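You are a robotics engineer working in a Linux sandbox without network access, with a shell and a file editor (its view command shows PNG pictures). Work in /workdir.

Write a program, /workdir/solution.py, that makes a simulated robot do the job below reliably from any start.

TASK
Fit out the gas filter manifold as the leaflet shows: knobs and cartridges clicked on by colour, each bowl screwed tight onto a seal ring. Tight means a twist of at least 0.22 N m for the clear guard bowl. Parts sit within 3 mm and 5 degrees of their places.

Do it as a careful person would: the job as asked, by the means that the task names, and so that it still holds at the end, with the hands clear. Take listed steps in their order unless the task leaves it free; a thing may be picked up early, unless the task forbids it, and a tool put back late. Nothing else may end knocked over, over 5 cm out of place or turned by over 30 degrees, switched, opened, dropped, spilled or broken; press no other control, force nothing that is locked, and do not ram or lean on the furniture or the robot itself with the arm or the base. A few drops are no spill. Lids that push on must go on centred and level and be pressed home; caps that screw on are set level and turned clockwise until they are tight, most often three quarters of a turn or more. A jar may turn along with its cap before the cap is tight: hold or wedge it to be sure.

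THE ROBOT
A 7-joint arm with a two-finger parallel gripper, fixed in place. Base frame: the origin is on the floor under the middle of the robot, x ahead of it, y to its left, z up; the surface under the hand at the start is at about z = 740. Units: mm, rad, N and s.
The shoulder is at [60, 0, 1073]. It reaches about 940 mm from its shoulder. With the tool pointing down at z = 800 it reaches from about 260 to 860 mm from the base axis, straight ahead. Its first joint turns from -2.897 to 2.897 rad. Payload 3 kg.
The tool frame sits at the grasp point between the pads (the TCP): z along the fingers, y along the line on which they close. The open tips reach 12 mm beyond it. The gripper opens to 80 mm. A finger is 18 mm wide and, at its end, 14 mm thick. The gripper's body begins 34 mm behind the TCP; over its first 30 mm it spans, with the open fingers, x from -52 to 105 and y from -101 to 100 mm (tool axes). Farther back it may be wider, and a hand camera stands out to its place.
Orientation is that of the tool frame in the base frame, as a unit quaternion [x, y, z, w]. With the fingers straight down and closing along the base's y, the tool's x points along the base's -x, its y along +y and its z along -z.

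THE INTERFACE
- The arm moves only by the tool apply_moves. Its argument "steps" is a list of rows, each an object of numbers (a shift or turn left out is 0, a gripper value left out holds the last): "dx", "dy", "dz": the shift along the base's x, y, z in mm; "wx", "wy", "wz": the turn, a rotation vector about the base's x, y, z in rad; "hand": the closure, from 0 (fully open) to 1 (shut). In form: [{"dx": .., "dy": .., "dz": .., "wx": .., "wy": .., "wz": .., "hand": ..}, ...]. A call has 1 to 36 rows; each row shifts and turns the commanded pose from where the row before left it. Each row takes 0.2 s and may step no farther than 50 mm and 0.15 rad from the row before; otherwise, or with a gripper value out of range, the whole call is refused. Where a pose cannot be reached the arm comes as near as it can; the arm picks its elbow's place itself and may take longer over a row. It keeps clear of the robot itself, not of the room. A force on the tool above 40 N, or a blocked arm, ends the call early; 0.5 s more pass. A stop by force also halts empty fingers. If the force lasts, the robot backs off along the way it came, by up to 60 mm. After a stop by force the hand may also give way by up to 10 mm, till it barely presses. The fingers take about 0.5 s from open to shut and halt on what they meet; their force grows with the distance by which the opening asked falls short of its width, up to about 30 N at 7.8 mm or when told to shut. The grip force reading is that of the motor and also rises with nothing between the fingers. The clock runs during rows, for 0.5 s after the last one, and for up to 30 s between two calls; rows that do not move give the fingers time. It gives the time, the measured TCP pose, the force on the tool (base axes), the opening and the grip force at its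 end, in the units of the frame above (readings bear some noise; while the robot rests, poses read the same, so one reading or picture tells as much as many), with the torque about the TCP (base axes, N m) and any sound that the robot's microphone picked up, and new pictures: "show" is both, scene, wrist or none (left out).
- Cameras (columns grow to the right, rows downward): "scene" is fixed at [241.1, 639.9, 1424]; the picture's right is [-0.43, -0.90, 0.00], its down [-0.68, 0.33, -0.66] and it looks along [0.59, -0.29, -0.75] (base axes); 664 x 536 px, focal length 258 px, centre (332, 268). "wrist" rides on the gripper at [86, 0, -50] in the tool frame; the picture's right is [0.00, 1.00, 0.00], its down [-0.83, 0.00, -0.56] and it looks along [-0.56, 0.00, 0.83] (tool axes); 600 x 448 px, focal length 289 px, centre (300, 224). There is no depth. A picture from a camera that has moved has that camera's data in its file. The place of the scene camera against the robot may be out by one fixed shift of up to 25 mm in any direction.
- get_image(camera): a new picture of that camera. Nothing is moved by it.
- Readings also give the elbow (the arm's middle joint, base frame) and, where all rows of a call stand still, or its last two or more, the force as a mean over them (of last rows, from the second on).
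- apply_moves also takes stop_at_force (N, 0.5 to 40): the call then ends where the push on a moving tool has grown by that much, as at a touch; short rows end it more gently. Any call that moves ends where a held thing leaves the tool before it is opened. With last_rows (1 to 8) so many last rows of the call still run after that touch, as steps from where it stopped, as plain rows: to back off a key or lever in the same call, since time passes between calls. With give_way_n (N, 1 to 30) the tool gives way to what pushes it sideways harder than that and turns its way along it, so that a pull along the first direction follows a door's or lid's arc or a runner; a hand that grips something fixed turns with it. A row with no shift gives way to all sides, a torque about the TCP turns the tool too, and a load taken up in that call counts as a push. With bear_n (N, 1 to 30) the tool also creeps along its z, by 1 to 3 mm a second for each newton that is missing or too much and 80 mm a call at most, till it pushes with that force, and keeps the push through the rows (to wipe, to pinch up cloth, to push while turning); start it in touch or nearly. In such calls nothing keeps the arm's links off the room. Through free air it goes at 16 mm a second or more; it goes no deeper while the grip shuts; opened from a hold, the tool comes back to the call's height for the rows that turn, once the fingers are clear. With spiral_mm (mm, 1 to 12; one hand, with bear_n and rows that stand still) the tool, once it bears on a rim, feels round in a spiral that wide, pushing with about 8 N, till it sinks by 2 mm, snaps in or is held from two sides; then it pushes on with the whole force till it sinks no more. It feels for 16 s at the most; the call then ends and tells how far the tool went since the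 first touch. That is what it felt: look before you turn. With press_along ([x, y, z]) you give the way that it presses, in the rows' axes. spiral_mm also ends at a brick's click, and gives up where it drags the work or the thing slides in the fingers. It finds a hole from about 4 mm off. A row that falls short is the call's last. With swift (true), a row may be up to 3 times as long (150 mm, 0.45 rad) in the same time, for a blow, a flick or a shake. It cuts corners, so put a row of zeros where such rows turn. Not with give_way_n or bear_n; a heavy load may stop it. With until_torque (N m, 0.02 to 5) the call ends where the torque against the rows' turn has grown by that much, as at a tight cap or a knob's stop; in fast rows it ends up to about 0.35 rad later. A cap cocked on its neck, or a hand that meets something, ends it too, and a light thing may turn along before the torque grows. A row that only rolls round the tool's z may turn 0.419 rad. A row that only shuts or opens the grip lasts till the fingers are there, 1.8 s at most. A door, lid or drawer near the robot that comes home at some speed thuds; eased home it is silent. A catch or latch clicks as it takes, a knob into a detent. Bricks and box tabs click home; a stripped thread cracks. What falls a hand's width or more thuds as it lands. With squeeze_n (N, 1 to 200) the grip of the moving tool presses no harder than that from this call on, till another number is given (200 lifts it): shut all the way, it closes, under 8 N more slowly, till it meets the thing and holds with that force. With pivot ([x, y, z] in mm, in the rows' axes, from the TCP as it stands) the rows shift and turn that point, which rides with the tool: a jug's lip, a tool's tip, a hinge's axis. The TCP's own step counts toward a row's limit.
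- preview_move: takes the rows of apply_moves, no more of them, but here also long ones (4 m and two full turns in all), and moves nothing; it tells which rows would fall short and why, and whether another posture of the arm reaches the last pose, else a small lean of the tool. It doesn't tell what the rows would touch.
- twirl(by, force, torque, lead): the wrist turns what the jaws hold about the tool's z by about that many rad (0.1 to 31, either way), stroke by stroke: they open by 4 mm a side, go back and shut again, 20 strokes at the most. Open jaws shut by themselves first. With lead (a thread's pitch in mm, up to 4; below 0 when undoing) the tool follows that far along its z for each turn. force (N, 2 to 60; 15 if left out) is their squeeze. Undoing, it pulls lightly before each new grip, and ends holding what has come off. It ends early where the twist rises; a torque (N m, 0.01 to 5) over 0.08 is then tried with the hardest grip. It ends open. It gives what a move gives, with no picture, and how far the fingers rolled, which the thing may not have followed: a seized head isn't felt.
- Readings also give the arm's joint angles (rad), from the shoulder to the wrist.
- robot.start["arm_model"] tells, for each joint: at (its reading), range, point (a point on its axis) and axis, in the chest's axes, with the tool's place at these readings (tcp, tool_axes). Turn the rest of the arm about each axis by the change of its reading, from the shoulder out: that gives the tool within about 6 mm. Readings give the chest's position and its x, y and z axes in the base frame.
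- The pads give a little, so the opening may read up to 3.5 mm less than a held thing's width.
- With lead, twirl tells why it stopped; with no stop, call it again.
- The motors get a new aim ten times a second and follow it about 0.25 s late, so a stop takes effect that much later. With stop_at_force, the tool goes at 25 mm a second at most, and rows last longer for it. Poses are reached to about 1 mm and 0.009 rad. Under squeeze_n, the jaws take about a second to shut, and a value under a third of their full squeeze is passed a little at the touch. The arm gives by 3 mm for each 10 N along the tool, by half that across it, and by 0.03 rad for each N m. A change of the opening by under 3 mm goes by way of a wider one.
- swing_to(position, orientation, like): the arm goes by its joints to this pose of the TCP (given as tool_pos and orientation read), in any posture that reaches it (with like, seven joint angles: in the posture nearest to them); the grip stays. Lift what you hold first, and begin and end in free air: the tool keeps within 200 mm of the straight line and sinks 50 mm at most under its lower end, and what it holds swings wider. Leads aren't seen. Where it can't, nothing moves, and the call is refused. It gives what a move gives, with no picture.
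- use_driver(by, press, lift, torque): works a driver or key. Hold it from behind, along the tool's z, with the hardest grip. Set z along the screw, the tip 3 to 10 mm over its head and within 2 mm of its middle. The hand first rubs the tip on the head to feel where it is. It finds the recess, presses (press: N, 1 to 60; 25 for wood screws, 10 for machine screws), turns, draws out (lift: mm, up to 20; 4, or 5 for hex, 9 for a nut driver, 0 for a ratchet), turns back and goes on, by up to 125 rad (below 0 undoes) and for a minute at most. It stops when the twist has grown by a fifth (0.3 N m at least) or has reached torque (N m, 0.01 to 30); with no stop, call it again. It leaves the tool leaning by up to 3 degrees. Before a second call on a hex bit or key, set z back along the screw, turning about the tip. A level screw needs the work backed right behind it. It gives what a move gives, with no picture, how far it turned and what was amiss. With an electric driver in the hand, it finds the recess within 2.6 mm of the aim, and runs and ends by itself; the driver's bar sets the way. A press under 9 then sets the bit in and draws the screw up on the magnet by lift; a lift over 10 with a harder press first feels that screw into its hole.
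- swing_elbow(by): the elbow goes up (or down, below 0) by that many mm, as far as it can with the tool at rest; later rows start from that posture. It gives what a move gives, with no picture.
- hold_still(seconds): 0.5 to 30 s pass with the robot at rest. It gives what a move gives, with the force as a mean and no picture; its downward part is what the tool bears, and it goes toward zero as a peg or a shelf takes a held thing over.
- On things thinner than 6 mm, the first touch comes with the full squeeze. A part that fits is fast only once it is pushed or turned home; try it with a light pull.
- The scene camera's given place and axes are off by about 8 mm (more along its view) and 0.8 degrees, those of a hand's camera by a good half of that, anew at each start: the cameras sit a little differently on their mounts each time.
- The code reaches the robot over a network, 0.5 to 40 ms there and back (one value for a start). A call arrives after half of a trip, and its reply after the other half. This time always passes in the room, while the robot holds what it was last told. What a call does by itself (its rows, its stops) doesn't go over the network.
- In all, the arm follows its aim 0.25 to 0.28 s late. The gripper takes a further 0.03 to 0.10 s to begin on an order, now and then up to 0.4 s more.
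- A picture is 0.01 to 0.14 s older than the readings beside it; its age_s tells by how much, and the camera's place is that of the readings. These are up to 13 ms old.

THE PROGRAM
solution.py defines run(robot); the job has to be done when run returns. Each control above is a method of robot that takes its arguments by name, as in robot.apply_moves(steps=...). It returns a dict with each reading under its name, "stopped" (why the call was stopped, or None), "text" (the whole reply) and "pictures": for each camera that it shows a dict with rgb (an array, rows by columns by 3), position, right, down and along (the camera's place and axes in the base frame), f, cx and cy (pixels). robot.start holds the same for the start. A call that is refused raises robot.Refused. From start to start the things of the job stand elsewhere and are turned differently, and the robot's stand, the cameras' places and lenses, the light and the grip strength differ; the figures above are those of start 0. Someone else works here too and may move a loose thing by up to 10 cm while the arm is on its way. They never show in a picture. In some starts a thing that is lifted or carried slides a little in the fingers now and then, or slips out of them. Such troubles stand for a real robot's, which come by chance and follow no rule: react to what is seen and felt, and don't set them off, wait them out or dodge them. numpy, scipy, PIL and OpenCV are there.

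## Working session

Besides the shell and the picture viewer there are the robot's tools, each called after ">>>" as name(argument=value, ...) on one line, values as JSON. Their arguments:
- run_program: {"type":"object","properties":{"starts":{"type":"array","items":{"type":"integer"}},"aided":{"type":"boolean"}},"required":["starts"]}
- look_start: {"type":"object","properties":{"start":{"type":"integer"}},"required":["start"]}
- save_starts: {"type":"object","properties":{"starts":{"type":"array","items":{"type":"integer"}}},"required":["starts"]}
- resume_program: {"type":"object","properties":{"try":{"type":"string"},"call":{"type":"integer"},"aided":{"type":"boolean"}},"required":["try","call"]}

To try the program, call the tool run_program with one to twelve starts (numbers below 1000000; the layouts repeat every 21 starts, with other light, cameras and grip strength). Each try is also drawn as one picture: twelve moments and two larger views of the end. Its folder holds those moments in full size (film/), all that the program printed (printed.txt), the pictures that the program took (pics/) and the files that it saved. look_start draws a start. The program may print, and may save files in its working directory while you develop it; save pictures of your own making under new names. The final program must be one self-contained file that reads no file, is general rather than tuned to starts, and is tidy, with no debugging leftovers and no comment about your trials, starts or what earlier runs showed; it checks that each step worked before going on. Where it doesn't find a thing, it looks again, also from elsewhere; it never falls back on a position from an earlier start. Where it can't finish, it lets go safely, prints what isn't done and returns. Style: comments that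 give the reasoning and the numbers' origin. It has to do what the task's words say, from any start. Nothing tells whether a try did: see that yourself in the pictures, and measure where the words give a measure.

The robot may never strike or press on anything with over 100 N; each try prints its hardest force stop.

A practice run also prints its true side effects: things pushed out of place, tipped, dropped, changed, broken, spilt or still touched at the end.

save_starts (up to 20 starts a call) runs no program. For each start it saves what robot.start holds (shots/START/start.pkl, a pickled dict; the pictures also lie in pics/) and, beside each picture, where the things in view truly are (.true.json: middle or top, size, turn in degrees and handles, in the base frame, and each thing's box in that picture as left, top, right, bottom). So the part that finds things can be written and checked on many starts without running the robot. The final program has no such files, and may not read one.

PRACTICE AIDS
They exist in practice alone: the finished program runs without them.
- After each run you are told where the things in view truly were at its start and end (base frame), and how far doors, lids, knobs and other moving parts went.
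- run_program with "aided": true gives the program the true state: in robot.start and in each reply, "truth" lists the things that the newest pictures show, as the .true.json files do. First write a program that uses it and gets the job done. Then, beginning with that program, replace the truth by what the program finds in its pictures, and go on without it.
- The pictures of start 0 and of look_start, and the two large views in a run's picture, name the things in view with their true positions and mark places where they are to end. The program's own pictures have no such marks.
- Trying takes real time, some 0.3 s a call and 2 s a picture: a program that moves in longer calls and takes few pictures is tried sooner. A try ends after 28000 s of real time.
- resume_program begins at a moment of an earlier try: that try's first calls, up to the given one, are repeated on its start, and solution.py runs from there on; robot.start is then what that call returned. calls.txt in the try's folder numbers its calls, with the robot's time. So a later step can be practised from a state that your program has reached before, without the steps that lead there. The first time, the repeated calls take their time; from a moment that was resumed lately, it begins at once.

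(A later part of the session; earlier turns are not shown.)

```bash
cd /workdir && cat src/3_view.py src/4_shapes.py
```

```text
# ---------------------------------------------------------------------------
# Pictures of the hand camera
# ---------------------------------------------------------------------------

SHADES = ("green", "orange", "blue", "brass", "white", "black", "grey")
FULL = 40  # grey levels of a shade map that make one clear edge


def finger_boxes(opening):
    """Low and high corners of the fingers in the tool frame; they thicken toward the palm."""
    inner = opening / 2
    boxes = [((-9.5, inner, -4), (9.5, inner + 14.5, 12.3)),
             ((-10.5, inner, -16), (10.5, inner + 22, -4)),
             ((-11, inner, -34), (11, inner + 28, -16))]
    return boxes + [((low[0], -high[1], low[2]), (high[0], -low[1], high[2])) for low, high in boxes]


def shade_maps(rgb):
    """How much each pixel looks like each of SHADES, and how much like the bare table."""
    level = np.log(cv2.GaussianBlur(rgb, (0, 0), 0.6) + 8)
    red, blue, light = level[..., 0] - level[..., 1], level[..., 2] - level[..., 1], level.mean(2)
    # The blue table is the reference for colour cast and exposure. Against white
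    # it reads 0.18 less red and 0.125 more blue than green, in log units.
    table = (red > -0.4) & (red < -0.05) & (blue - red > 0.12) & (np.abs(blue - 0.13) < 0.15) & (light > 4.3)
    if table.mean() > 0.03:
        red, blue = red - np.median(red[table]) - 0.18, blue - np.median(blue[table]) + 0.125
        light = light - np.median(light[table])
    else:
        light = light - np.median(light)
    green = ramp(-np.maximum(red, blue), 0.08, 0.35)
    orange = ramp(red, 0.25, 0.55)  # brass reads 0.22, the orange parts 0.6
    navy = ramp(blue, 0.25, 0.5)
    brass = ramp(-blue, 0.25, 0.7) * (1 - orange) * (1 - green)
    plain = 1 - ramp(np.maximum(np.abs(red), np.abs(blue)), 0.28, 0.45)
    grey = plain * ramp(blue - red, 0.24, 0.12)
    # Relative to the table, the boards read -0.25 in light and black plastic -0.6 or less.
    white = plain * (np.clip(light + 0.8, 0, 1.3) / 0.3 + 0.7 * grey)
    black = plain * (np.clip(0.2 - light, 0, 1.4) / 0.35 + 0.7 * grey)
    maps = np.stack([1.5 * green, 1.5 * orange, 1.5 * navy, 1.5 * brass, white, black, 1.2 * grey])
    bare = plain * ramp(blue - red, 0.15, 0.23) * (light > -0.8)
    return (maps * FULL).astype(np.uint8), (bare * 255).astype(np.uint8)


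class View:
    """One picture, with the camera's pose corrected by its mounting error."""

    def __init__(self, picture, arm, mount):
        self.rgb = np.array(picture["rgb"], np.uint8)
        self.maps, self.bare = shade_maps(self.rgb.astype(np.float32))
        self.f = picture["f"]
        self.centre = np.array([picture["cx"], picture["cy"]]) - 0.5  # pixel centres are whole numbers
        self.given_eye = np.array(picture["position"], float)
        self.given_axes = Rotation.from_matrix(np.array([picture[k] for k in ("right", "down", "along")]).T).as_matrix()
        self.in_front = [arm.p + grid(*zip(*box)) @ arm.R.T for box in finger_boxes(arm.width)]
        self.remount(mount)

    def remount(self, mount):
        """Places the camera, and masks what is in front. mount: its shift and rotation vector, in its own axes."""
        self.eye = self.given_eye + self.given_axes @ mount[:3]
        self.axes = self.given_axes @ turn(mount[3:])
        hidden = np.ones(self.bare.shape, np.uint8)
        hidden[1:-1, 1:-1] = 0
        for corners in self.in_front:
            cv2.fillConvexPoly(hidden, cv2.convexHull(np.int32(np.round(self.project(corners)))), 1)
        self.open = cv2.dilate(hidden, np.ones((5, 5), np.uint8)) == 0

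    def project(self, points):
        local = (points - self.eye) @ self.axes
        return self.f * local[..., :2] / np.maximum(local[..., 2:], 1e-3) + self.centre

    def pixels(self, points):
        """Row and column of each point; those outside land on the masked border."""
        rows, columns = self.open.shape
        column, row = np.moveaxis(np.clip(self.project(points) + 0.5, 0, [columns - 1, rows - 1]).astype(int), -1, 0)
        return row, column

    def sees(self, points):
        return self.open[self.pixels(points)]

    def black(self, points):
        """The boards read up to 2.5 edges on that map, black plastic 3.3 or more."""
        return self.maps[(SHADES.index("black"), *self.pixels(points))] > 2.8 * FULL

    def on_plane(self, image, plan, height):
        """The image laid onto a level plane, in the cells of a Plan."""
        camera = np.array([[self.f, 0, self.centre[0]], [0, self.f, self.centre[1]], [0, 0, 1]])
        corner = np.r_[plan.corner, height] - self.eye
        warp = camera @ self.axes.T @ np.c_[[0, plan.cell, 0], [plan.cell, 0, 0], corner]
        laid = cv2.warpPerspective(image, warp, (plan.size, plan.size), flags=cv2.INTER_LINEAR | cv2.WARP_INVERSE_MAP)
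        cells = np.arange(plan.size)
        laid[np.add.outer(cells * warp[2, 1], cells * warp[2, 0]) + warp[2, 2] < 1] = 0  # behind the camera
        return laid

    def contrast(self, points, normals, shades, reach):
        """How clearly each outline point parts its shade from the surroundings, and which are in sight."""
        inner = self.pixels(points - 2 * normals)  # no deeper, since some rims are 4 mm thin
        outer = self.pixels(points + reach * normals)
        step = self.maps[(shades, *inner)].astype(np.float32) - self.maps[(shades, *outer)] * normals.any(-1)
        return np.clip(step / FULL, -0.3, 1), self.open[inner] & self.open[outer]

    def edges(self, points, normals, shades, reach):
        """Offset in mm of the likeliest edge along each normal, its weight, and the pixels per mm."""
        steps = np.arange(-reach - 2, reach + 2.01, 0.5)
        middle = self.project(points)
        stride = self.project(points + normals) - middle
        scale = np.maximum(norm(stride), 1e-6)
        line = (middle[:, None] + (stride / scale[:, None])[:, None] * steps[:, None]).astype(np.float32)

        def read(image):
            return cv2.remap(image, line, None, cv2.INTER_LINEAR).astype(np.float32)

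        def slope(values):
            return ndimage.gaussian_filter1d(values, 1.4, axis=1, order=1, mode="nearest") * 2

        change = norm(slope(read(self.rgb)))
        shade = np.choose(shades[:, None], [read(layer) for layer in self.maps])
        fitting = ramp(-slope(shade), 0, 0.25 * FULL) + 0.05
        peak = (change >= np.roll(change, 1, 1)) & (change >= np.roll(change, -1, 1)) & (np.abs(steps) <= reach)
        merit = peak * np.sqrt(change) * fitting * np.exp(-(steps / reach) ** 2)
        best, each = merit.argmax(1).clip(1, len(steps) - 2), np.arange(len(points))
        before, at, after = (change[each, best + k] for k in (-1, 0, 1))
        offset = steps[best] + 0.25 * np.clip((after - before) / np.maximum(2 * at - before - after, 1e-6), -2, 2)
        in_sight = read(self.open.view(np.uint8))[each, best] > 0
        weight = in_sight * peak[each, best] * ramp(at, 2, 12) * np.minimum(fitting[each, best] * 2, 1)
        return offset / scale, weight, scale


class Plan:
    """A square grid over the table; rows run along x and columns along y."""

    def __init__(self, centre, reach, cell):
        self.cell, self.size = cell, int(2 * reach / cell)
        self.corner = centre[:2] - reach

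    def cells(self, points):
        index = np.clip((points[..., :2] - self.corner) / self.cell + 0.5, 0, self.size - 1).astype(int)
        return index[..., 0], index[..., 1]

    def points(self, cells):
        return self.corner + cells * self.cell

    def disc(self, radius):
        side = 2 * int(round(radius / self.cell)) + 1
        return cv2.getStructuringElement(cv2.MORPH_ELLIPSE, (side, side))


# ---------------------------------------------------------------------------
# The things, as measured in close pictures and with the fingers
# ---------------------------------------------------------------------------

STATIONS = {"green": -88.0, "orange": 0.0, "blue": 88.0}  # along the manifold's y
STEM_ROW, PORT_ROW = -36.0, 25.0                          # along its x, away from the robot
DECK = 26.0                                               # the height of its body

# For each kind of part, in the leaflet's order: its row, the height of its underside when it is
# home, and how far above that it first has to pass over its stem, boss or nipple.
SEATS = {"knob": (STEM_ROW, DECK + 6, 10), "ring": (PORT_ROW, DECK, 12),
         "cartridge": (PORT_ROW, DECK + 12, 10), "bowl": (PORT_ROW, DECK + 4, 8)}


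class Shape:
    """The edges by which a thing shows in a picture, and the solids that it fills.

    Its frame stands in the middle of its underside. Each edge point lies on a level circle,
    at an angle that may depend on where the eye is: so one list gives the outline of a
    drum from any side. A straight edge is a row of circles without radius.
    """

    def __init__(self, kind, colour=None):
        self.kind, self.colour = kind, colour
        self.marks, self.drums, self.slabs = [], [], []

    def mark(self, shade, centre, radius, angle, spread=0, follows=0, upright=0, axial=0, face=0, sign=1, erect=0):
        """Edge points at angle + spread * (angle to the silhouette) + follows * (angle to the eye).

        upright: the edge runs along the axis. axial: it bounds the shade at its top (1) or bottom (-1).
        face: it shows only from above (1) or below (-1). erect: only while the thing stands (1) or lies (-1).
        sign: the shade is inside the circle (1), outside it (-1), or on it with no edge there (0).
        """
        columns = (*centre, radius, angle, spread, follows, upright, axial, face, sign, erect, SHADES.index(shade))
        self.marks = np.array([*self.marks, *np.stack(np.broadcast_arrays(*np.atleast_1d(*columns)), 1)])

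    def circle(self, shade, height, radius, count, at=(0, 0), **options):
        self.mark(shade, (*at, height), radius, np.arange(count) * 2 * np.pi / count, **options)

    def band(self, shade, low, high, radius, count, free=(), at=(0, 0), **options):
        """The outline of a drum; free lists its ends (-1, 1) that no other drum covers."""
        along = (np.arange(count) + 0.5) / count * 2 - 1
        for end, height in ((-1, low), (1, high)):
            centre = (*at, height)
            self.mark(shade, centre, radius, 0, along, follows=1, axial=end, face=-end * (end in free), **options)
            if end in free:
                self.mark(shade, centre, radius, np.pi * (1 + along), -along, follows=1, face=end, **options)
        for height in span(low, high, max(6, (high - low) / 8))[1:-1]:
            self.mark(shade, (*at, height), radius, 0, [-1, 1], follows=1, upright=1, **options)

    def rectangle(self, shade, height, half_x, half_y):
        for side in (0, 1):
            sign, along = 1 - 2 * side, np.linspace(-0.92, 0.92, 12)
            self.mark(shade, (sign * half_x, along * half_y, height), 0, side * np.pi)
            self.mark(shade, (along[::2] * half_x, sign * half_y, height), 0, sign * np.pi / 2)
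        self.slabs.append((0, half_x, half_y, height))

    def outline(self, p, R, eye):
        """For rows of poses: edge points, their outward normals square to the sight, and which show."""
        centres = self.marks[:, :3]
        radius, angle, spread, follows, upright, axial, face, sign, _, _ = self.marks[:, 3:].T
        to_eye = np.einsum("kj,kji->ki", eye - p, R)[:, None] - centres
        distance = np.maximum(norm(to_eye[..., :2]), 1e-6)
        angle = (angle + spread * np.arccos(np.minimum(radius / distance, 1))
                 + follows * np.arctan2(to_eye[..., 1], to_eye[..., 0]))
        cos, sin, zero = np.cos(angle), np.sin(angle), np.zeros_like(angle)
        radial = np.stack([cos, sin, zero], -1)
        tangent = np.where(upright[:, None] > 0, UP, np.stack([-sin, cos, zero], -1))
        normals = unit(np.cross(tangent, to_eye - radius[:, None] * radial))
        outward = np.where(axial != 0, axial * normals[..., 2], sign * np.sum(normals * radial, -1))
        shown = (face * to_eye[..., 2] >= 0) & ((distance > 1.3 * radius) | (upright + np.abs(axial) == 0))
        back = R.transpose(0, 2, 1)
        points = p[:, None] + (centres + radius[:, None] * radial) @ back
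        return points, np.sign(outward)[..., None] * normals @ back, shown & self.suits(R)

    def suits(self, R):
        """Which marks belong to each row's posture."""
        return np.outer(np.abs(R[:, 2, 2]) - 0.75, self.marks[:, -2]) >= 0

    def usual(self, R):
        """The marks that show from above: the measure against which a pose's edges are counted."""
        return self.suits(R) & (self.marks[:, -4] >= 0)

    @property
    def shades(self):
        return self.marks[:, -1].astype(int)

    def round(self, length, radius):
        """Declares the shape a part: one drum round its axis."""
        self.length, self.radius = length, radius
        self.drums.append((0, 0, 0, length, radius))
        return self


def knob(colour):
    shape = Shape("knob", colour)
    shape.band(colour, 0, 16.5, 12, 9, free=(-1, 1))
    shape.circle("white", 17, 6, 12, face=1)
    return shape.round(17, 12.5)


def cartridge(colour):
    shape = Shape("cartridge", colour)
    shape.band(colour, 0, 16, 13, 7, free=(-1,))
    shape.band(colour, 78, 95, 13, 7, free=(1,))
    shape.band("white", 56, 73, 12.4, 5)
    for height in (8, 87):
        shape.circle(colour, height, 4, 4, sign=0)
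    return shape.round(95, 13)


def ring():
    shape = Shape("ring")
    shape.band("black", 0, 4, 21.5, 12, free=(-1, 1))
    shape.circle("black", 4, 17, 20, face=1, sign=-1)
    shape.circle("black", 0, 17, 20, face=-1, sign=-1)
    return shape.round(4, 21.5)


def bowl():
    """The collar is a mirror: it shines only where it faces up."""
    shape = Shape("bowl")
    shape.band("black", 101, 119, 21, 12, free=(-1, 1))
    shape.band("grey", 0, 14, 22.5, 6, free=(-1, 1), erect=1)
    for height, face in ((14, 1), (0, -1)):
        shape.circle("white", height, 22, 10, face=face, erect=1)
        shape.circle("white", height, 17.3, 10, face=face, sign=-1, erect=1)
    for height, end in ((14, 1), (0, -1)):
        shape.mark("white", (0, 0, height), 22.5, 0, span(-0.6, 0.6, 0.12), follows=1, axial=end, erect=-1)
    for height in span(25, 90, 16):
        shape.mark("grey", (0, 0, height), 20, 0, [-1, 1], follows=1, upright=1, erect=-1)
    return shape.round(119, 22.5)


def manifold():
    shape = Shape("manifold")
    shape.rectangle("white", DECK, 57.3, 134.9)
    shape.slabs.append((PORT_ROW, 9, 165, 22))  # the gas fittings at its ends
    for colour, y in STATIONS.items():
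        shape.circle(colour, DECK + 0.3, 17.8, 24, at=(STEM_ROW, y))
        shape.band("brass", DECK + 1, DECK + 12, 16.4, 6, free=(-1, 1), at=(PORT_ROW, y))
        shape.drums += [(STEM_ROW, y, DECK, DECK + 6, 8), (STEM_ROW, y, DECK, DECK + 16, 3),
                        (PORT_ROW, y, DECK, DECK + 12, 16.4), (PORT_ROW, y, DECK, DECK + 22, 4)]
    return shape


def board(row, radius, height):
    """A board with three studs in a row: cartridge pegs or ring pedestals."""
    shape = Shape("board")
    shape.rectangle("grey", 10, 85, 110)
    shape.drums += [(row, y, 10, height, radius) for y in (-74, 0, 74)]
    return shape


class Thing:
    """A shape at the pose where it is believed to be."""

    def __init__(self, shape, p, R, seat=None):
        self.shape, self.p, self.R = shape, p, R
        self.standing = False  # squarely on a level support
        self.seat = seat       # once fitted: its place in the manifold's frame
        self.views = []        # close pictures that bear its pose out
        self.misses = 0        # tries in a row at its seat that failed

    def __str__(self):
        return " ".join(filter(None, (self.shape.colour, self.shape.kind)))

    @property
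    def axis(self):
        return self.R[:, 2]

    @property
    def middle(self):
        return self.at(0, 0, self.shape.length / 2)

    def at(self, x, y, z):
        return self.p + self.R @ [x, y, z]

    def skin(self, step):
        return self.p + drum_skin(0, self.shape.length, self.shape.radius, step) @ self.R.T

    def covers(self, points, margin):
        """Which points lie in a part, or within the margin of it."""
        local = (points - self.p) @ self.R
        return ((norm(local[..., :2]) < self.shape.radius + margin)
                & (np.abs(local[..., 2] - self.shape.length / 2) < self.shape.length / 2 + margin))

    def hides(self, points, eye):
        """Which points lie behind a part, seen from the eye."""
        rays = unit(points - eye)
        nearest = rays @ (self.middle - eye)
        depths = nearest[:, None] + span(-1, 1, 0.1) * np.hypot(self.shape.length / 2, self.shape.radius)
        in_front = depths < norm(points - eye)[:, None]
        return (self.covers(eye + rays[:, None] * depths[..., None], 1.5) & in_front).any(1)


def drum_skin(low, high, radius, step):
    """Points on the side and the ends of an upright drum."""
    angle, height = grid(span(0, 2 * np.pi, step / max(radius, 1)), span(low, high, step)).T
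    ends = grid(span(-radius, radius, step), span(-radius, radius, step), [low, high])
    return np.r_[np.c_[radius * np.cos(angle), radius * np.sin(angle), height], ends[norm(ends[:, :2]) < radius]]


def lowest(shape, p, axis):
    """Height of a part's lowest point, for rows of poses."""
    rise = axis[..., 2]
    return p[..., 2] + np.minimum(rise, 0) * shape.length - shape.radius * np.sqrt(np.maximum(1 - rise ** 2, 0))
```

```bash
cd /workdir && cat src/5_find.py src/6_scene.py
```

```text
# ---------------------------------------------------------------------------
# Finding things in pictures: seeds, then a coarse search, then a fit to the edges
# ---------------------------------------------------------------------------

def likeness(shape, p, R, views, reach, others=()):
    """Mean edge contrast of rows of poses: near 1 for a plain sight of the thing, 0 for none."""
    total, seen, usual = np.zeros(len(p)), np.zeros(len(p)), shape.usual(R)
    for view in views:
        points, normals, shown = shape.outline(p, R, view.eye)
        contrast, in_sight = view.contrast(points, normals, shape.shades, reach)
        for other in others:
            in_sight = in_sight & ~other.hides(points[0], view.eye)
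        # A mark that the pose turns away counts 0.4: less than one found, more than one missed.
        total += np.sum(((contrast - 0.4) * shown + 0.4 * usual) * in_sight, 1)
        seen += np.sum(usual * in_sight, 1)
    return total / np.maximum(seen, 0.5 * len(views) * usual.sum(1))  # a glimpse of a corner proves little


def seeds(views, shade, plan, heights, size, floor, hollow=False):
    """Middles of blobs (or level hoops) of that size above the floor that show the shade from all sides; best first."""
    # Black begins above the boards' grey; the colours are full at 1.5.
    low, high = (2.2, 3.2) if shade == "black" else (0.1, 1.0)
    total, count = np.zeros((2, len(heights), plan.size, plan.size), np.float32)
    for view in views:
        image = np.float32(np.dstack([ramp(view.maps[SHADES.index(shade)] / FULL, low, high) * view.open, view.open]))
        for layer, height in enumerate(heights):
            laid = view.on_plane(image, plan, height)
            total[layer] += laid[..., 0]
            count[layer] += laid[..., 1]
    agreed = (total / np.maximum(count, min(3, len(views)))) ** 2 * (heights[:, None, None] > floor)
    if hollow:
        inward = size / 2 - norm(np.indices((13, 13)).T - 6) * plan.cell
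        rim, hole = np.abs(inward) < 0.7 * plan.cell, inward > 1.5 * plan.cell
        blobs = ndimage.convolve(ndimage.gaussian_filter1d(agreed, 0.7, 0), [rim / rim.sum() - hole / hole.sum()])
    else:
        blur = size / plan.cell / 4
        borders = ("constant" if len(heights) > 1 else "nearest", "nearest", "nearest")
        blobs = ndimage.gaussian_filter(agreed, blur, mode=borders)
        blobs -= ndimage.gaussian_filter(blobs, (0, 3 * blur, 3 * blur))
    cells = np.argwhere((blobs == ndimage.maximum_filter(blobs, 5)) & (blobs > 0.02))
    cells = cells[np.argsort(-blobs[tuple(cells.T)])]
    return np.c_[plan.points(cells[:, 1:]), heights[cells[:, 0]]]


def climb(score, p, R, pivot, spread, random):
    """Improves rows of poses by breeding the best. spread: mm and rad, each about the base's axes."""
    for size in (1, 0.8, 0.6, 0.45, 0.3, 0.2, 0):
        scores = score(p, R, max(2.0, 4.5 * size))
        best = np.argsort(-scores)[:10]
        if size == 0:
            return scores[best[0]], p[best[0]], R[best[0]]
        parents = np.repeat(best, 9)
        step = random.normal(size=(len(parents), 6)) * spread * size
        step[::9] = 0
        centres = p[parents] + R[parents] @ pivot + step[:, :3]
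        R = turn(step[:, 3:]) @ R[parents]
        p = centres - R @ pivot


def nearest_views(point, views):
    return sorted((view for view in views if view.sees(point)), key=lambda view: norm(view.eye - point))[:6]


def search_part(shape, seed, views, random):
    """The best pose of a part with its coloured or black piece near a seed, and its likeness."""
    views = nearest_views(seed, views)
    anchors = {"cartridge": (8, 40, 87), "bowl": (110,)}.get(shape.kind, (shape.length / 2,))
    tilt = min(7 / shape.length, 0.2)
    level = yawed(random.uniform(0, 2 * np.pi, 300))[:, 0]
    # Standing comes first and gets a bonus: a free pose fits stray edges a little better.
    postures = [(np.tile(UP, (120, 1)), 0, 0.09), (unit(level + random.normal(size=(300, 1)) * 0.1 * UP), tilt, 0),
                (unit(random.normal(size=(300, 3))), tilt, 0), (np.tile(-UP, (60, 1)), 0, 0)]

    def score(p, R, reach):
        return likeness(shape, p, R, views, reach) * (lowest(shape, p, R[:, :, 2]) > TABLE - 3)

    found = [(0, None)]
    for axes, tilt, bonus in postures:
        axes = axes if shape.kind != "ring" else axes[axes[:, 2] > 0.5]  # a ring has no top or bottom
        p = seed + random.normal(size=axes.shape) * shape.radius / 4 - random.choice(anchors, (len(axes), 1)) * axes
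        sunk = TABLE - lowest(shape, p, axes)
        p[:, 2] += np.maximum(sunk, 0)
        resting = (sunk < 15) & (sunk > -55)  # nothing to rest on is higher than the manifold's nipples
        if len(views) > 2 and resting.sum() > 5:
            R = frame_along(axes[resting])
            value, p, R = climb(score, p[resting], R, UP * shape.length / 2, [3, 3, 3, tilt, tilt, tilt], random)
            found.append((value + bonus, Thing(shape, p, R)))
            found[-1][1].standing = bonus > 0
    return max(found, key=lambda pair: pair[0])


def leeway(shift, twist, axes=np.eye(3)):
    """How far a pose may be out along and about three axes, as the columns of a 6 x 6 matrix."""
    return np.kron(np.eye(2), axes) * np.r_[np.broadcast_to(shift, 3), np.broadcast_to(twist, 3)]


def fit(thing, views, freedom, others=(), pivot=np.zeros(3), reaches=(6, 4, 3, 2, 2), mount=None):
    """Moves a thing within its leeway till its outline lies on the edges in the pictures.

    Given a mount, the camera's mounting error is solved for as well and written into it.
    Returns, for each view, the share of the outline that found an edge within a pixel.
    """
    start, R, shape = thing.at(*pivot), thing.R, thing.shape
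    if mount is not None:
        freedom = block_diag(freedom, leeway(8, 0.015))  # the task's figures for a camera's error
    x = np.zeros(freedom.shape[1])
    for reach in reaches:
        rows, misses, weights, shares = [], [], [], []
        for view in views:
            points, normals, shown = (a[0] for a in shape.outline(thing.p[None], thing.R[None], view.eye))
            shown &= view.sees(points) & normals.any(1)
            for other in others:
                shown &= ~other.hides(points, view.eye)
            offset, weight, scale = view.edges(points, normals, shape.shades, reach)
            row = np.c_[normals, np.cross(points - thing.at(*pivot), normals)]
            if mount is not None:
                row = np.c_[row, -normals @ view.axes, -np.cross(points - view.eye, normals) @ view.axes]
            rows.append(row @ freedom * scale[:, None])
            misses.append(offset * scale)
            weights.append(weight * shown)
            shares.append(np.sum((weights[-1] > 0.2) & (np.abs(misses[-1]) < 1)) / max(shown.sum(), 12))
        rows, misses, weights = map(np.concatenate, (rows, misses, weights))
        step, trust = np.zeros_like(x), weights
        for _ in range(4):  # edges count as good to half a pixel; stray ones fade out
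            weighted = rows.T * trust / 0.5 ** 2
            step = np.linalg.solve(weighted @ rows + np.eye(len(x)), weighted @ misses - x)
            trust = weights / (1 + ((misses - rows @ step) / (0.25 * reach)) ** 2)
        x = x + step
        change = freedom @ x
        thing.R = turn(change[3:6]) @ R
        thing.p = start + change[:3] - thing.R @ pivot
        if mount is not None:
            mount += (freedom @ step)[6:]
            for view in views:
                view.remount(mount)
    return np.array(shares)


def search_hold(grip, arm, view):
    """Updates a held part's pose in the tool frame from one picture. Returns whether it has gone askew.

    Mostly it just slides down between the pads. A picture tells that to about 2 mm; less counts as 0.
    A swing or a shift to the side has to show plainly, since glare and things behind it mimic those.
    """
    shape, pads = grip.shape, np.array([0, 1, 0])
    down = unit(-arm.R[2] * (1 - pads))
    height = np.clip((5 * UP - grip.p) @ grip.axis, 0, shape.length)  # where the pads have it
    lever = max(height, shape.length - height, 25)
    sway = min(30, 0.7 * lever)
    # In mm: down, across, and the swing of its far end.
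    moves = np.r_[grid(span(-4, 24, 0.5), [0], [0]), grid(span(-4, 20, 1.5), span(-8, 8, 2), span(-sway, sway, 1.5))]
    R = turn(np.outer(moves[:, 2] / lever, pads)) @ grip.R
    p = grip.at(0, 0, height) + moves[:, :2] @ [down, np.cross(pads, down)] - height * R[:, :, 2]
    spine = p[:, None] + span(0, shape.length, 4)[:, None] * R[:, None, :, 2]
    between_pads = ((np.abs(spine[..., 0]) < 11) & (spine[..., 2] < 13)).any(1)
    score = likeness(shape, arm.p + p @ arm.R.T, arm.R @ R, [view], 1.5) * between_pads
    score -= 0.004 * norm(moves)  # of two equal fits, the nearer is the likelier
    aside = np.abs(moves[:, 1:]).max(1)
    askew = score.max() > max(0.58, score[aside < 2.1].max() + 0.12)
    best = np.argmax(score - (aside > 0) * (not askew))
    if askew or score[best] > max(0.35, score[(aside == 0) & (norm(moves) < 1.6)].max() + 0.05):
        grip.p, grip.R = p[best], R[best]
    return askew


def search_manifold(view, random):
    """The manifold in one picture, from any of its coloured discs, with its likeness."""
    shape, plan = manifold(), Plan(view.eye, 700, 4)
    yaws, found = yawed(np.arange(0, 2 * np.pi, 0.04)), [(0, None)]
    for colour, y in STATIONS.items():
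        for seed in seeds([view], colour, plan, np.array([TABLE + DECK]), 36, TABLE)[:4]:
            # The height stays free, since the camera's place is not yet known well.
            value, p, R = climb(lambda p, R, reach: likeness(shape, p, R, [view], reach),
                                seed - yaws @ [STEM_ROW, y, DECK], yaws, UP * DECK, [3, 3, 4, 0, 0, 0.02], random)
            found.append((value, Thing(shape, p, R)))
    return max(found, key=lambda pair: pair[0])


# ---------------------------------------------------------------------------
# What is where on the table
# ---------------------------------------------------------------------------

# The least likeness, from three sides or more, that tells a part from its look-alikes: an empty
# pedestal or a board's dark edge from a ring, a coloured disc from a knob. Long parts hide one another more.
PLAIN = {"knob": 0.65, "ring": 0.62, "cartridge": 0.5, "bowl": 0.5}


def distance_to(mask, plan):
    return cv2.distanceTransform(np.uint8(~mask), cv2.DIST_L2, 5) * plan.cell


class Scene:
    """The manifold, the boards and the parts, and a height map of all that the hand could hit."""

    def __init__(self, manifold_, random):
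        self.manifold, self.random = manifold_, random
        self.plan = Plan(manifold_.p, 760, 2)
        self.boards, self.parts = [], []
        self.failures = []             # hand poses that did not work out
        self.table = self.bare = None  # the cells of the table top, and those with nothing on them
        self.heaps = TABLE + 130       # heights of other things; till they are mapped, a bowl may stand anywhere
        self.into_heap = None          # how far each cell lies inside such a thing

    def others(self, part):
        return [other for other in self.parts if other is not part]

    def loose(self):
        return [part for part in self.parts if not part.seat]

    def free_seats(self, kind):
        """The places, by colour and in the manifold's frame, that still lack a part of this kind."""
        seats = {colour: (SEATS[kind][0], y, SEATS[kind][1]) for colour, y in STATIONS.items()}
        return {colour: seat for colour, seat in seats.items() if all(part.seat != seat for part in self.parts)}

    def move_fitted(self):
        """Fitted parts go along with the manifold."""
        for part in self.parts:
            if part.seat:
                part.p, part.R = self.manifold.at(*part.seat), self.manifold.R

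    def in_the_way(self, part):
        """On the manifold, or lying so near its ports that the palm will not pass the fitted cartridges."""
        spine = part.p + np.outer([0, 0.5, 1], part.shape.length * part.axis)
        x, y, _ = ((spine - self.manifold.p) @ self.manifold.R).T
        over = (np.abs(x) < 58 + part.shape.radius) & (np.abs(y) < 135 + part.shape.radius)
        return over.any() or (not part.standing and np.hypot(x[1] - PORT_ROW, max(abs(y[1]) - 88, 0)) < 150)

    def likeness(self, thing, views):
        return likeness(thing.shape, thing.p[None], thing.R[None], views, 2.5, self.others(thing))[0]

    def seems_reversed(self, part, views):
        """A knob or cartridge has much the same outline either way up; its white dot or label tells."""
        if not part.shape.colour:
            return False
        p, R = np.array([part.p, part.at(0, 0, part.shape.length)]), np.array([part.R, part.R @ DOWN])
        held, reversed_ = likeness(part.shape, p, R, views, 2.5, self.others(part))
        return reversed_ > held + 0.06

    def is_home(self, part, views):
        """Whether the pictures show a part at its seat, and not short of it."""
        if part.shape.kind != "ring":
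            # Unclicked or unscrewed, it would stand 6 mm higher. An empty seat fits all heights
            # alike, within 0.04; a part stands out by 0.12 or more, if it is allowed its slight lean.
            R = turn(grid([-0.04, 0, 0.04], [-0.04, 0, 0.04], [0])) @ part.R
            low, home, high = (likeness(part.shape, np.tile(part.p + z * UP, (len(R), 1)), R, views, 2).max()
                               for z in (-6, 0, 6))
            return home > max(low, high) + 0.06
        # A ring's boss hides its far side. So its near side must be black, and no spot
        # over the boss's rim black from all sides, as it is where the ring has caught.
        sides = yawed(np.arange(24) * np.pi / 12)[:, 0]
        seat = part.p + 19.3 * sides + 2.5 * UP
        over = np.concatenate([part.p + radius * sides + z * UP for radius, z in grid([14, 16, 18], [13, 15])])
        near = [view.black(seat)[view.sees(seat) & (sides @ unit(view.eye - part.p) > 0.15)] for view in views]
        caught = np.all([view.black(over) | ~view.sees(over) for view in views], 0)
        return sum(map(len, near)) > 15 and np.concatenate(near).mean() > 0.75 and caught.sum() < 6

    def map_table(self, views):
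        """Finds the boards, the table's extent, and whatever else stands on it."""
        plan = self.plan
        bare = np.sort([view.on_plane(view.bare * view.open, plan, TABLE) for view in views], 0)
        bare = ndimage.binary_opening(bare[-1] / 2 + bare[-2] / 2 > 110, plan.disc(4))
        patches, _ = ndimage.label(bare)
        bare = patches == 1 + np.argmax(np.bincount(patches[bare] - 1))
        hull = cv2.convexHull(np.argwhere(bare)[:, ::-1].astype(np.int32))
        self.table = cv2.fillConvexPoly(np.zeros(bare.shape, np.uint8), hull, 1) > 0
        self.boards = self.find_boards(views, self.table & ~bare)
        known = self.ground() > TABLE
        # Anything wider than a part is a heap: the leaflet, a tub. A heap is taken as 85 mm
        # high at its edge (a tub's wall) and as steep as the leaflet, up to the leaflet's top.
        strange = self.table & ~bare & (distance_to(known, plan) > 6)
        heaps = distance_to(distance_to(~strange, plan) > 32, plan) < 34
        self.into_heap = distance_to(self.table & ~heaps, plan) * heaps
        self.heaps = TABLE + heaps * np.minimum(85 + 2 * self.into_heap, 275)
        self.bare = bare

    def find_boards(self, views, covered):
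        """The two wide, dark patches; the one beyond the manifold's blue end carries the rings."""
        plan = self.plan
        dark, count = sum(view.on_plane(np.float32(np.dstack([
            (view.maps[SHADES.index("black")] > FULL * 1.2) & view.open, view.open])), plan, TABLE + 10)
            for view in views).transpose(2, 0, 1)
        patch = cv2.blur(np.float32(covered & (dark > 0.5 * count)), (int(170 / plan.cell),) * 2)
        shape, boards = board(0, 0, 0), []
        while len(boards) < 2 and patch.max() > 0.4:
            cell = np.unravel_index(cv2.GaussianBlur(patch, (0, 0), 10).argmax(), patch.shape)
            patch[norm(np.indices(patch.shape).T - cell).T * plan.cell < 220] = 0
            seed = np.r_[plan.points(np.array(cell)), TABLE]
            near = sorted(views, key=lambda view: norm(view.eye - seed))[:5]
            R = np.tile(yawed(span(-1.5, 1.5, 0.06)) @ self.manifold.R, (12, 1, 1))
            p = seed + self.random.normal(size=(len(R), 3)) * [8, 8, 0]
            _, p, R = climb(lambda p, R, reach: likeness(shape, p, R, near, 2 * reach),
                            p, R, np.zeros(3), [8, 8, 0, 0, 0, 0.05], self.random)
            with_rings = (p - self.manifold.p) @ self.manifold.R[:, 1] > 0
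            boards.append(Thing(board(-38, 20, 18) if with_rings else board(42, 3, 19), p, R))
            fit(boards[-1], near, leeway([5, 5, 0], [0, 0, 0.03]))
        return boards

    def find_parts(self, shape, count, views):
        """Adds up to so many parts of a shape, the plainest first."""
        def taken(point):
            return any(part.covers(point, 5) for part in self.parts)

        for seat in self.free_seats("ring").values() if shape.kind == "ring" else ():
            part = Thing(shape, self.manifold.at(*seat), self.manifold.R, seat)
            if count and not taken(part.middle) and self.is_home(part, views):  # a ring can fall into place
                self.parts.append(part)
                count -= 1
        plan = Plan(self.manifold.p, 700, 5)
        cells = self.plan.cells(plan.points(np.indices((plan.size,) * 2).transpose(1, 2, 0)))
        floor = np.where(self.table & (self.into_heap < 25), self.ground(), np.inf)[cells]
        size = {"ring": 44, "bowl": 30}.get(shape.kind, 20)
        heights = TABLE + np.arange(2, 140 if shape.length > 50 else 70, plan.cell)
        found = []
        for seed in seeds(views, shape.colour or "black", plan, heights, size, floor):
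            plain = [part for value, part in found if value > 0.7]
            if len(plain) >= count or len(found) > count + 7:
                break
            if not taken(seed) and not any(part.covers(seed, 5) for part in plain):
                found.append(search_part(shape, seed, views, self.random))
        for value, part in sorted(found, key=lambda pair: -pair[0]):
            if count and value > 0.55 and not taken(part.middle):
                self.refine(part, views)
                seeing = nearest_views(part.middle, views)
                if len(seeing) > 2 and self.likeness(part, seeing) > PLAIN[shape.kind]:
                    self.parts.append(part)
                    count -= 1

    def refine(self, part, views):
        """Fits a loose part to the pictures that show it. One that stands takes the height of its support."""
        shape, others = part.shape, self.others(part)
        views = [view for view in views if view.sees(part.middle)] or views
        if not part.standing:
            fit(part, views, leeway(3, min(0.2, 6 / shape.length)), others, UP * shape.length / 2)
            return
        foot = part.p + (shape.radius - 3) * yawed(span(0, 6, 0.3))[:, 0]
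        support = np.sort(self.ground()[self.plan.cells(foot)])[-6]  # the highest level under a quarter of its rim
        if abs(part.p[2] - support) > 4:  # it may hang on a stem, a nipple or a thread
            fit(part, views, leeway(3, 0), others)
        if abs(part.p[2] - support) <= 4:
            part.p[2] = support
        fit(part, views, leeway([3, 3, 0], 0), others)

    def ground(self):
        return self.relief([self.manifold, *self.boards])

    def relief(self, things):
        """Height map of the things."""
        heights = np.full((self.plan.size,) * 2, TABLE, np.float32)
        for thing in things:
            for x, half_x, half_y, top in thing.shape.slabs:
                points = grid(x + span(-half_x, half_x, 1.3), span(-half_y, half_y, 1.3), [top])
                points = thing.p + points @ thing.R.T
                np.maximum.at(heights, self.plan.cells(points), points[:, 2])
            for x, y, low, high, radius in thing.shape.drums:
                points = thing.p + ([x, y, 0] + drum_skin(low, high, radius, 1.3)) @ thing.R.T
                np.maximum.at(heights, self.plan.cells(points), points[:, 2])
        return heights
```

```bash
cd /workdir && cat src/7_hand.py
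```

```text
# ---------------------------------------------------------------------------
# Choosing grips and places that keep the hand clear
# ---------------------------------------------------------------------------

GAP = 6.5     # between an open finger and the part: twice what eye and arm may be out together
HOVER = 110   # from this far above its goal the camera has the goal in the middle of the picture
CRUISE = TABLE + 160  # over the tallest thing that may have been moved: a bowl on the manifold, at 149
SPINS = yawed(np.arange(24) * np.pi / 12)

# Where the pads take a part, the best first: heights along its axis, and how far beyond
# the TCP that point lies. The tips end 12.3 beyond it, so 11.7 picks a ring off the table.
HOLDS = {"knob": ((8.5, 12, 5), (6.5, 9)), "ring": ((2,), (8.3, 9.5, 11.7)),
         "cartridge": ((82, 47, 20), (3, 7)), "bowl": ((108, 60, 30), (2, 6))}


def box_skin(low, high, step):
    points = grid(*(span(a, b, step) for a, b in zip(low, high)))
    return points[((points == low) | (points == high)).any(1)]


# Palm, its back, a plug, the camera with its bracket and the last link, as the
# scene camera shows them. Each is taken 4 mm larger, since it swings wider than the tips.
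BODY = np.concatenate([box_skin(np.subtract(low, 4), np.add(high, 4), 11) for low, high in (
    ((-24, -102, -50), (24, 102, -34)), ((-32, -104, -100), (32, 104, -50)), ((-53, -22, -70), (-20, 22, -43)),
    ((70, -20, -90), (97, 20, -45)), ((25, -20, -90), (114, 20, -55)), ((-50, -95, -170), (50, 50, -100)))])
WRIST = 50 * unit(box_skin((-1, -1, -1), (1, 1, 1), 0.7))


def hand_skin(opening):
    return np.concatenate([BODY, *(box_skin(low, high, 4) for low, high in finger_boxes(opening))])


def opening_for(shape):
    return 2 * (shape.radius + GAP)


def grips_for(shape):
    """The ways to hold a part, as its poses in the tool frame, with a cost for each.

    The pads close square to the axis; the fingers may lie at any slant to it.
    """
    grips, costs = [], []
    heights, depths = HOLDS[shape.kind]
    for slant, height, depth in grid(np.arange(-11, 13) * np.pi / 12, heights, depths):
        R = turn([0, slant, 0]) @ DOWN
        grip = Thing(shape, depth * UP - height * R[:, 2], R)
        if not grip.covers(BODY, 0).any() and (shape.kind != "ring" or abs(slant) < 0.3):
            lever = abs(height - shape.length / 2) * abs(np.sin(slant))  # lets the weight twist it in the pads
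            grips.append(grip)
            costs.append(lever / 80 + 0.1 * (depth - depths[0]) + 0.1 * (height != heights[0]))
    return grips, np.array(costs)


class Planner:
    """Judges hand poses against a height map of everything but the part being handled.

    The hand always comes and goes straight up, so a pose that is clear has a clear way too.
    """

    def __init__(self, scene, model, part=None):
        self.scene, self.model, self.plan, self.part = scene, model, scene.plan, part
        self.heights = np.maximum(scene.relief([scene.manifold, *scene.boards, *scene.others(part)]), scene.heaps)
        # Sideways room: 2 mm is needed and 6 is welcome; 14 is kept while carrying, and 30 in fast moves.
        self.widened = {room: cv2.dilate(self.heights, self.plan.disc(room)) for room in (2, 6, 14, 30)}

    def depths(self, skin, p, R, room):
        """How deep each point of a skin lies in the widened map, for rows of poses."""
        points = p[:, None] + skin @ R.transpose(0, 2, 1)
        return self.widened[room][self.plan.cells(points)] - points[..., 2]

    def wrist_depth(self, q):
        joints = self.model.forward(q)[0]
        balls = np.stack([(joints[:, 3] + 2 * joints[:, 5]) / 3, joints[:, 5], joints[:, 6]], 1)
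        points = (balls[:, :, None] + WRIST).reshape(len(q), -1, 3)
        return (self.widened[30][self.plan.cells(points)] - points[..., 2]).max(1) + 25

    def profile(self, corners, skin, room, floor=TABLE):
        """The path through corners in polar form, raised in one hump till the skin has that room all round."""
        path = np.concatenate([np.linspace(a, b, 60) for a, b in zip(corners, corners[1:])])
        p, R = self.model.pose(path)
        rise = np.max([self.depths(skin, p, R, room).max(1) + room, self.wrist_depth(self.model.solve(p, R)[0]),
                       floor - p[:, 2] - (R[:, 2] @ skin.T).min(1)], 0)
        z = ndimage.maximum_filter1d(p[:, 2] + np.maximum(rise, 0), 5, mode="nearest")
        path[:, 2] = np.minimum(np.maximum.accumulate(z), np.maximum.accumulate(z[::-1])[::-1])
        return path

    def ways(self, start, goal, skin):
        """Yields paths, the best first; with the arm drawn in only where it does not reach the direct one.

        An empty hand cruises high if it can. A part is carried low, round its neighbours
        rather than over them, so that it would neither fall far nor off the table.
        """
        first, last = self.model.polar(*start), self.model.polar(*goal)
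        drawn_in = [[end[0], 500, max(end[2], TABLE + 200), 0, 0, end[5]] for end in (first, last)]
        if self.part:
            asides = start[0] + 120 * SPINS[::2, 0]  # a little over half the palm's width
            asides = asides[distance_to(~self.scene.table, self.plan)[self.plan.cells(asides)] > 100]
            routes = [(first, last)] + [(first, self.model.polar(p, start[1]), last) for p in asides]
            yield from sorted((self.profile(route, skin, 14) for route in routes), key=self.carrying_cost)[:4]
        for floor in (TABLE,) if self.part else (CRUISE, TABLE):
            for route in ((first, last), (first, *drawn_in, last)):
                yield self.profile(route, skin, 30, floor)

    def carrying_cost(self, path):
        """The mean height, with 25 mm of way counted as one more, and a strained arm as many."""
        p, R = self.model.pose(path)
        strain = np.minimum(self.model.solve(p[::6], R[::6])[1], 3)
        return p[:, 2].mean() + norm(np.diff(p[:, :2], axis=0)).sum() / 25 + 30 * strain.max()

    def judge(self, p, R, drop):
        """Cost of rows of hand poses. drop: how far above its pose the fingers may be stopped."""
        skin = hand_skin(opening_for(self.part.shape))
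        sunk = self.depths(skin, p, R, 2).max(1)
        cost, free = np.full(len(p), np.inf), sunk < drop
        if free.any():
            p, R = p[free], R[free]
            q, strain = self.model.solve(p, R)
            crowded = sum(np.sqrt(np.sum(self.depths(skin, p, R, room) > 3, 1)) for room in (6, 14))
            cost[free] = (strain + self.model.solve(p + HOVER * UP, R)[1] + np.where(self.wrist_depth(q) > 0, np.inf, 0)
                          + crowded / 10 + 0.1 * np.maximum(sunk[free] + 2 - max(drop, 0), 0)
                          + 2 * (1 + R[:, 2, 2]) + 3 * np.abs(R[:, 2, 1]) + 0.1 * np.abs(q[:, 6]))
            for failed_p, failed_R in self.scene.failures:
                cost[free] += 2 * ((norm(p - failed_p) < 15) & (norm(rotvec(R @ failed_R.T)) < 0.4))
        return cost

    def reach(self, grips, p, R, drop):
        """For each grip (rows) and each pose of the part (columns): the least cost, and the tool's axes for it."""
        grip_p, grip_R = np.array([grip.p for grip in grips]), np.array([grip.R.T for grip in grips])
        tool_R = (R[:, None] @ SPINS) @ grip_R[:, None, None]
        tool_p = p[:, None] - np.einsum("gksij,gj->gksi", tool_R, grip_p)
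        # Beyond 0.9 rad of lean the palm comes lower than the tips; the pads close about level.
        tried = np.argwhere((tool_R[..., 2, 2] < -np.cos(0.9)) & (np.abs(tool_R[..., 2, 1]) < 0.27))
        cost = np.full(tool_p.shape[:3], np.inf)
        for first in range(0, len(tried), 400):
            some = tuple(tried[first:first + 400].T)
            cost[some] = self.judge(tool_p[some], tool_R[some], drop)
        best = cost.argmin(2)[..., None, None, None]
        return cost.min(2), np.take_along_axis(tool_R, best, 2)[:, :, 0]

    def spots(self):
        """Up to three roomy places on the bare table, half way out, where the arm is nimblest."""
        room = distance_to((self.heights > TABLE) | ~self.scene.bare, self.plan)
        points = self.plan.points(np.indices(room.shape).transpose(1, 2, 0))
        radius = norm(points - self.model.shoulder[:2])
        merit = np.minimum(room, 110) - 0.25 * np.abs(radius - 500) - 0.12 * norm(points - self.scene.manifold.p[:2])
        merit[(room < self.part.shape.length / 2 + 25) | (radius > 700)] = -np.inf
        spots = []
        while len(spots) < 3 and np.isfinite(merit.max()):
            spots.append(np.r_[points[np.unravel_index(merit.argmax(), merit.shape)], TABLE])
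            merit[norm(points - spots[-1][:2]) < 70] = -np.inf
        return np.reshape(spots, (-1, 3))

    def rests(self, spots, tilt):
        """Poses of the part on the spots, tipped by that angle toward each of twelve sides."""
        shape = self.part.shape
        axes = np.tile(SPINS[::2 if tilt else 24] @ [np.sin(tilt), 0, np.cos(tilt)], (len(spots), 1))
        p = np.repeat(spots, 12 if tilt else 1, 0) - shape.length / 2 * axes
        p[:, 2] += TABLE - lowest(shape, p, axes)
        return p, frame_along(axes)

    def stands(self, grips, spots):
        """Poses, costs and tool axes for standing the part up. A knob is so squat that it may be let go tipped."""
        tilts = (0, 0.3, 0.55) if self.part.shape.kind == "knob" else (0,)
        p, R = map(np.concatenate, zip(*(self.rests(spots, tilt) for tilt in tilts)))
        cost, tool = self.reach(grips, p, R, 5)
        return p, R, cost + 4 * angle_between(R[:, :, 2], UP), tool

    def goals(self, grips, seat):
        """Yields where the part can go, the best first: a name, its poses, and costs and tool axes by grip."""
        if seat:
            cost, tool = self.reach(grips, seat.p[None], seat.R[None], 3)
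            slant = np.array([[angle_between(grip.axis, -UP)] for grip in grips])
            yield "seat", seat.p[None], seat.R[None], cost + 4 * slant, tool
        spots = self.spots()
        yield "stand", *self.stands(grips, spots)
        if self.part.shape.kind == "ring":
            return
        # Last, it is laid so that the next grip can stand it up. From head down the hand may not turn
        # it all the way, and lets it go 0.3 rad short, to fall flat; or first takes it to where there is room.
        flat = self.rests(spots, np.pi / 2)
        next_grips = [grip for grip in grips_for(self.part.shape)[0] if angle_between(grip.axis, -UP) < 1.4]
        onward = self.stands(next_grips, spots[:1])[2].min(1, initial=np.inf, keepdims=True)
        onward = (self.reach(next_grips, *flat, -0.8)[0] + onward).min(0)
        for poses in (flat, self.rests(spots, np.pi / 2 + 0.3), self.rests(spots, np.pi)):
            cost, tool = self.reach(grips, *poses, 3)
            yield "lay", *poses, cost + onward, tool

    def choose_grip(self, seat):
        """The grip and the tool's axes that bring the part furthest toward its seat, or None."""
        part = self.part
        grips, costs = grips_for(part.shape)
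        cost, tool = self.reach(grips, part.p[None], frame_along(part.axis)[None], -0.8)
        costs, possible = costs + cost[:, 0], np.flatnonzero(np.isfinite(cost[:, 0]))
        if len(possible):
            for *_, onward, _ in self.goals([grips[k] for k in possible], seat if part.standing else None):
                total = costs[possible] + onward.min(1, initial=np.inf)
                if np.isfinite(total.min()):
                    best = possible[total.argmin()]
                    return grips[best], tool[best, 0]
        return None

    def choose_goal(self, grip, seat):
        """For the grip as it is: the goal's name, the part's pose there and the tool's axes."""
        for name, p, R, cost, tool in self.goals([grip], seat):
            if np.isfinite(cost).any():
                best = cost[0].argmin()
                return name, Thing(grip.shape, p[best], R[best]), tool[0, best]
        raise Trouble(f"there is no place to put the {self.part}")
```

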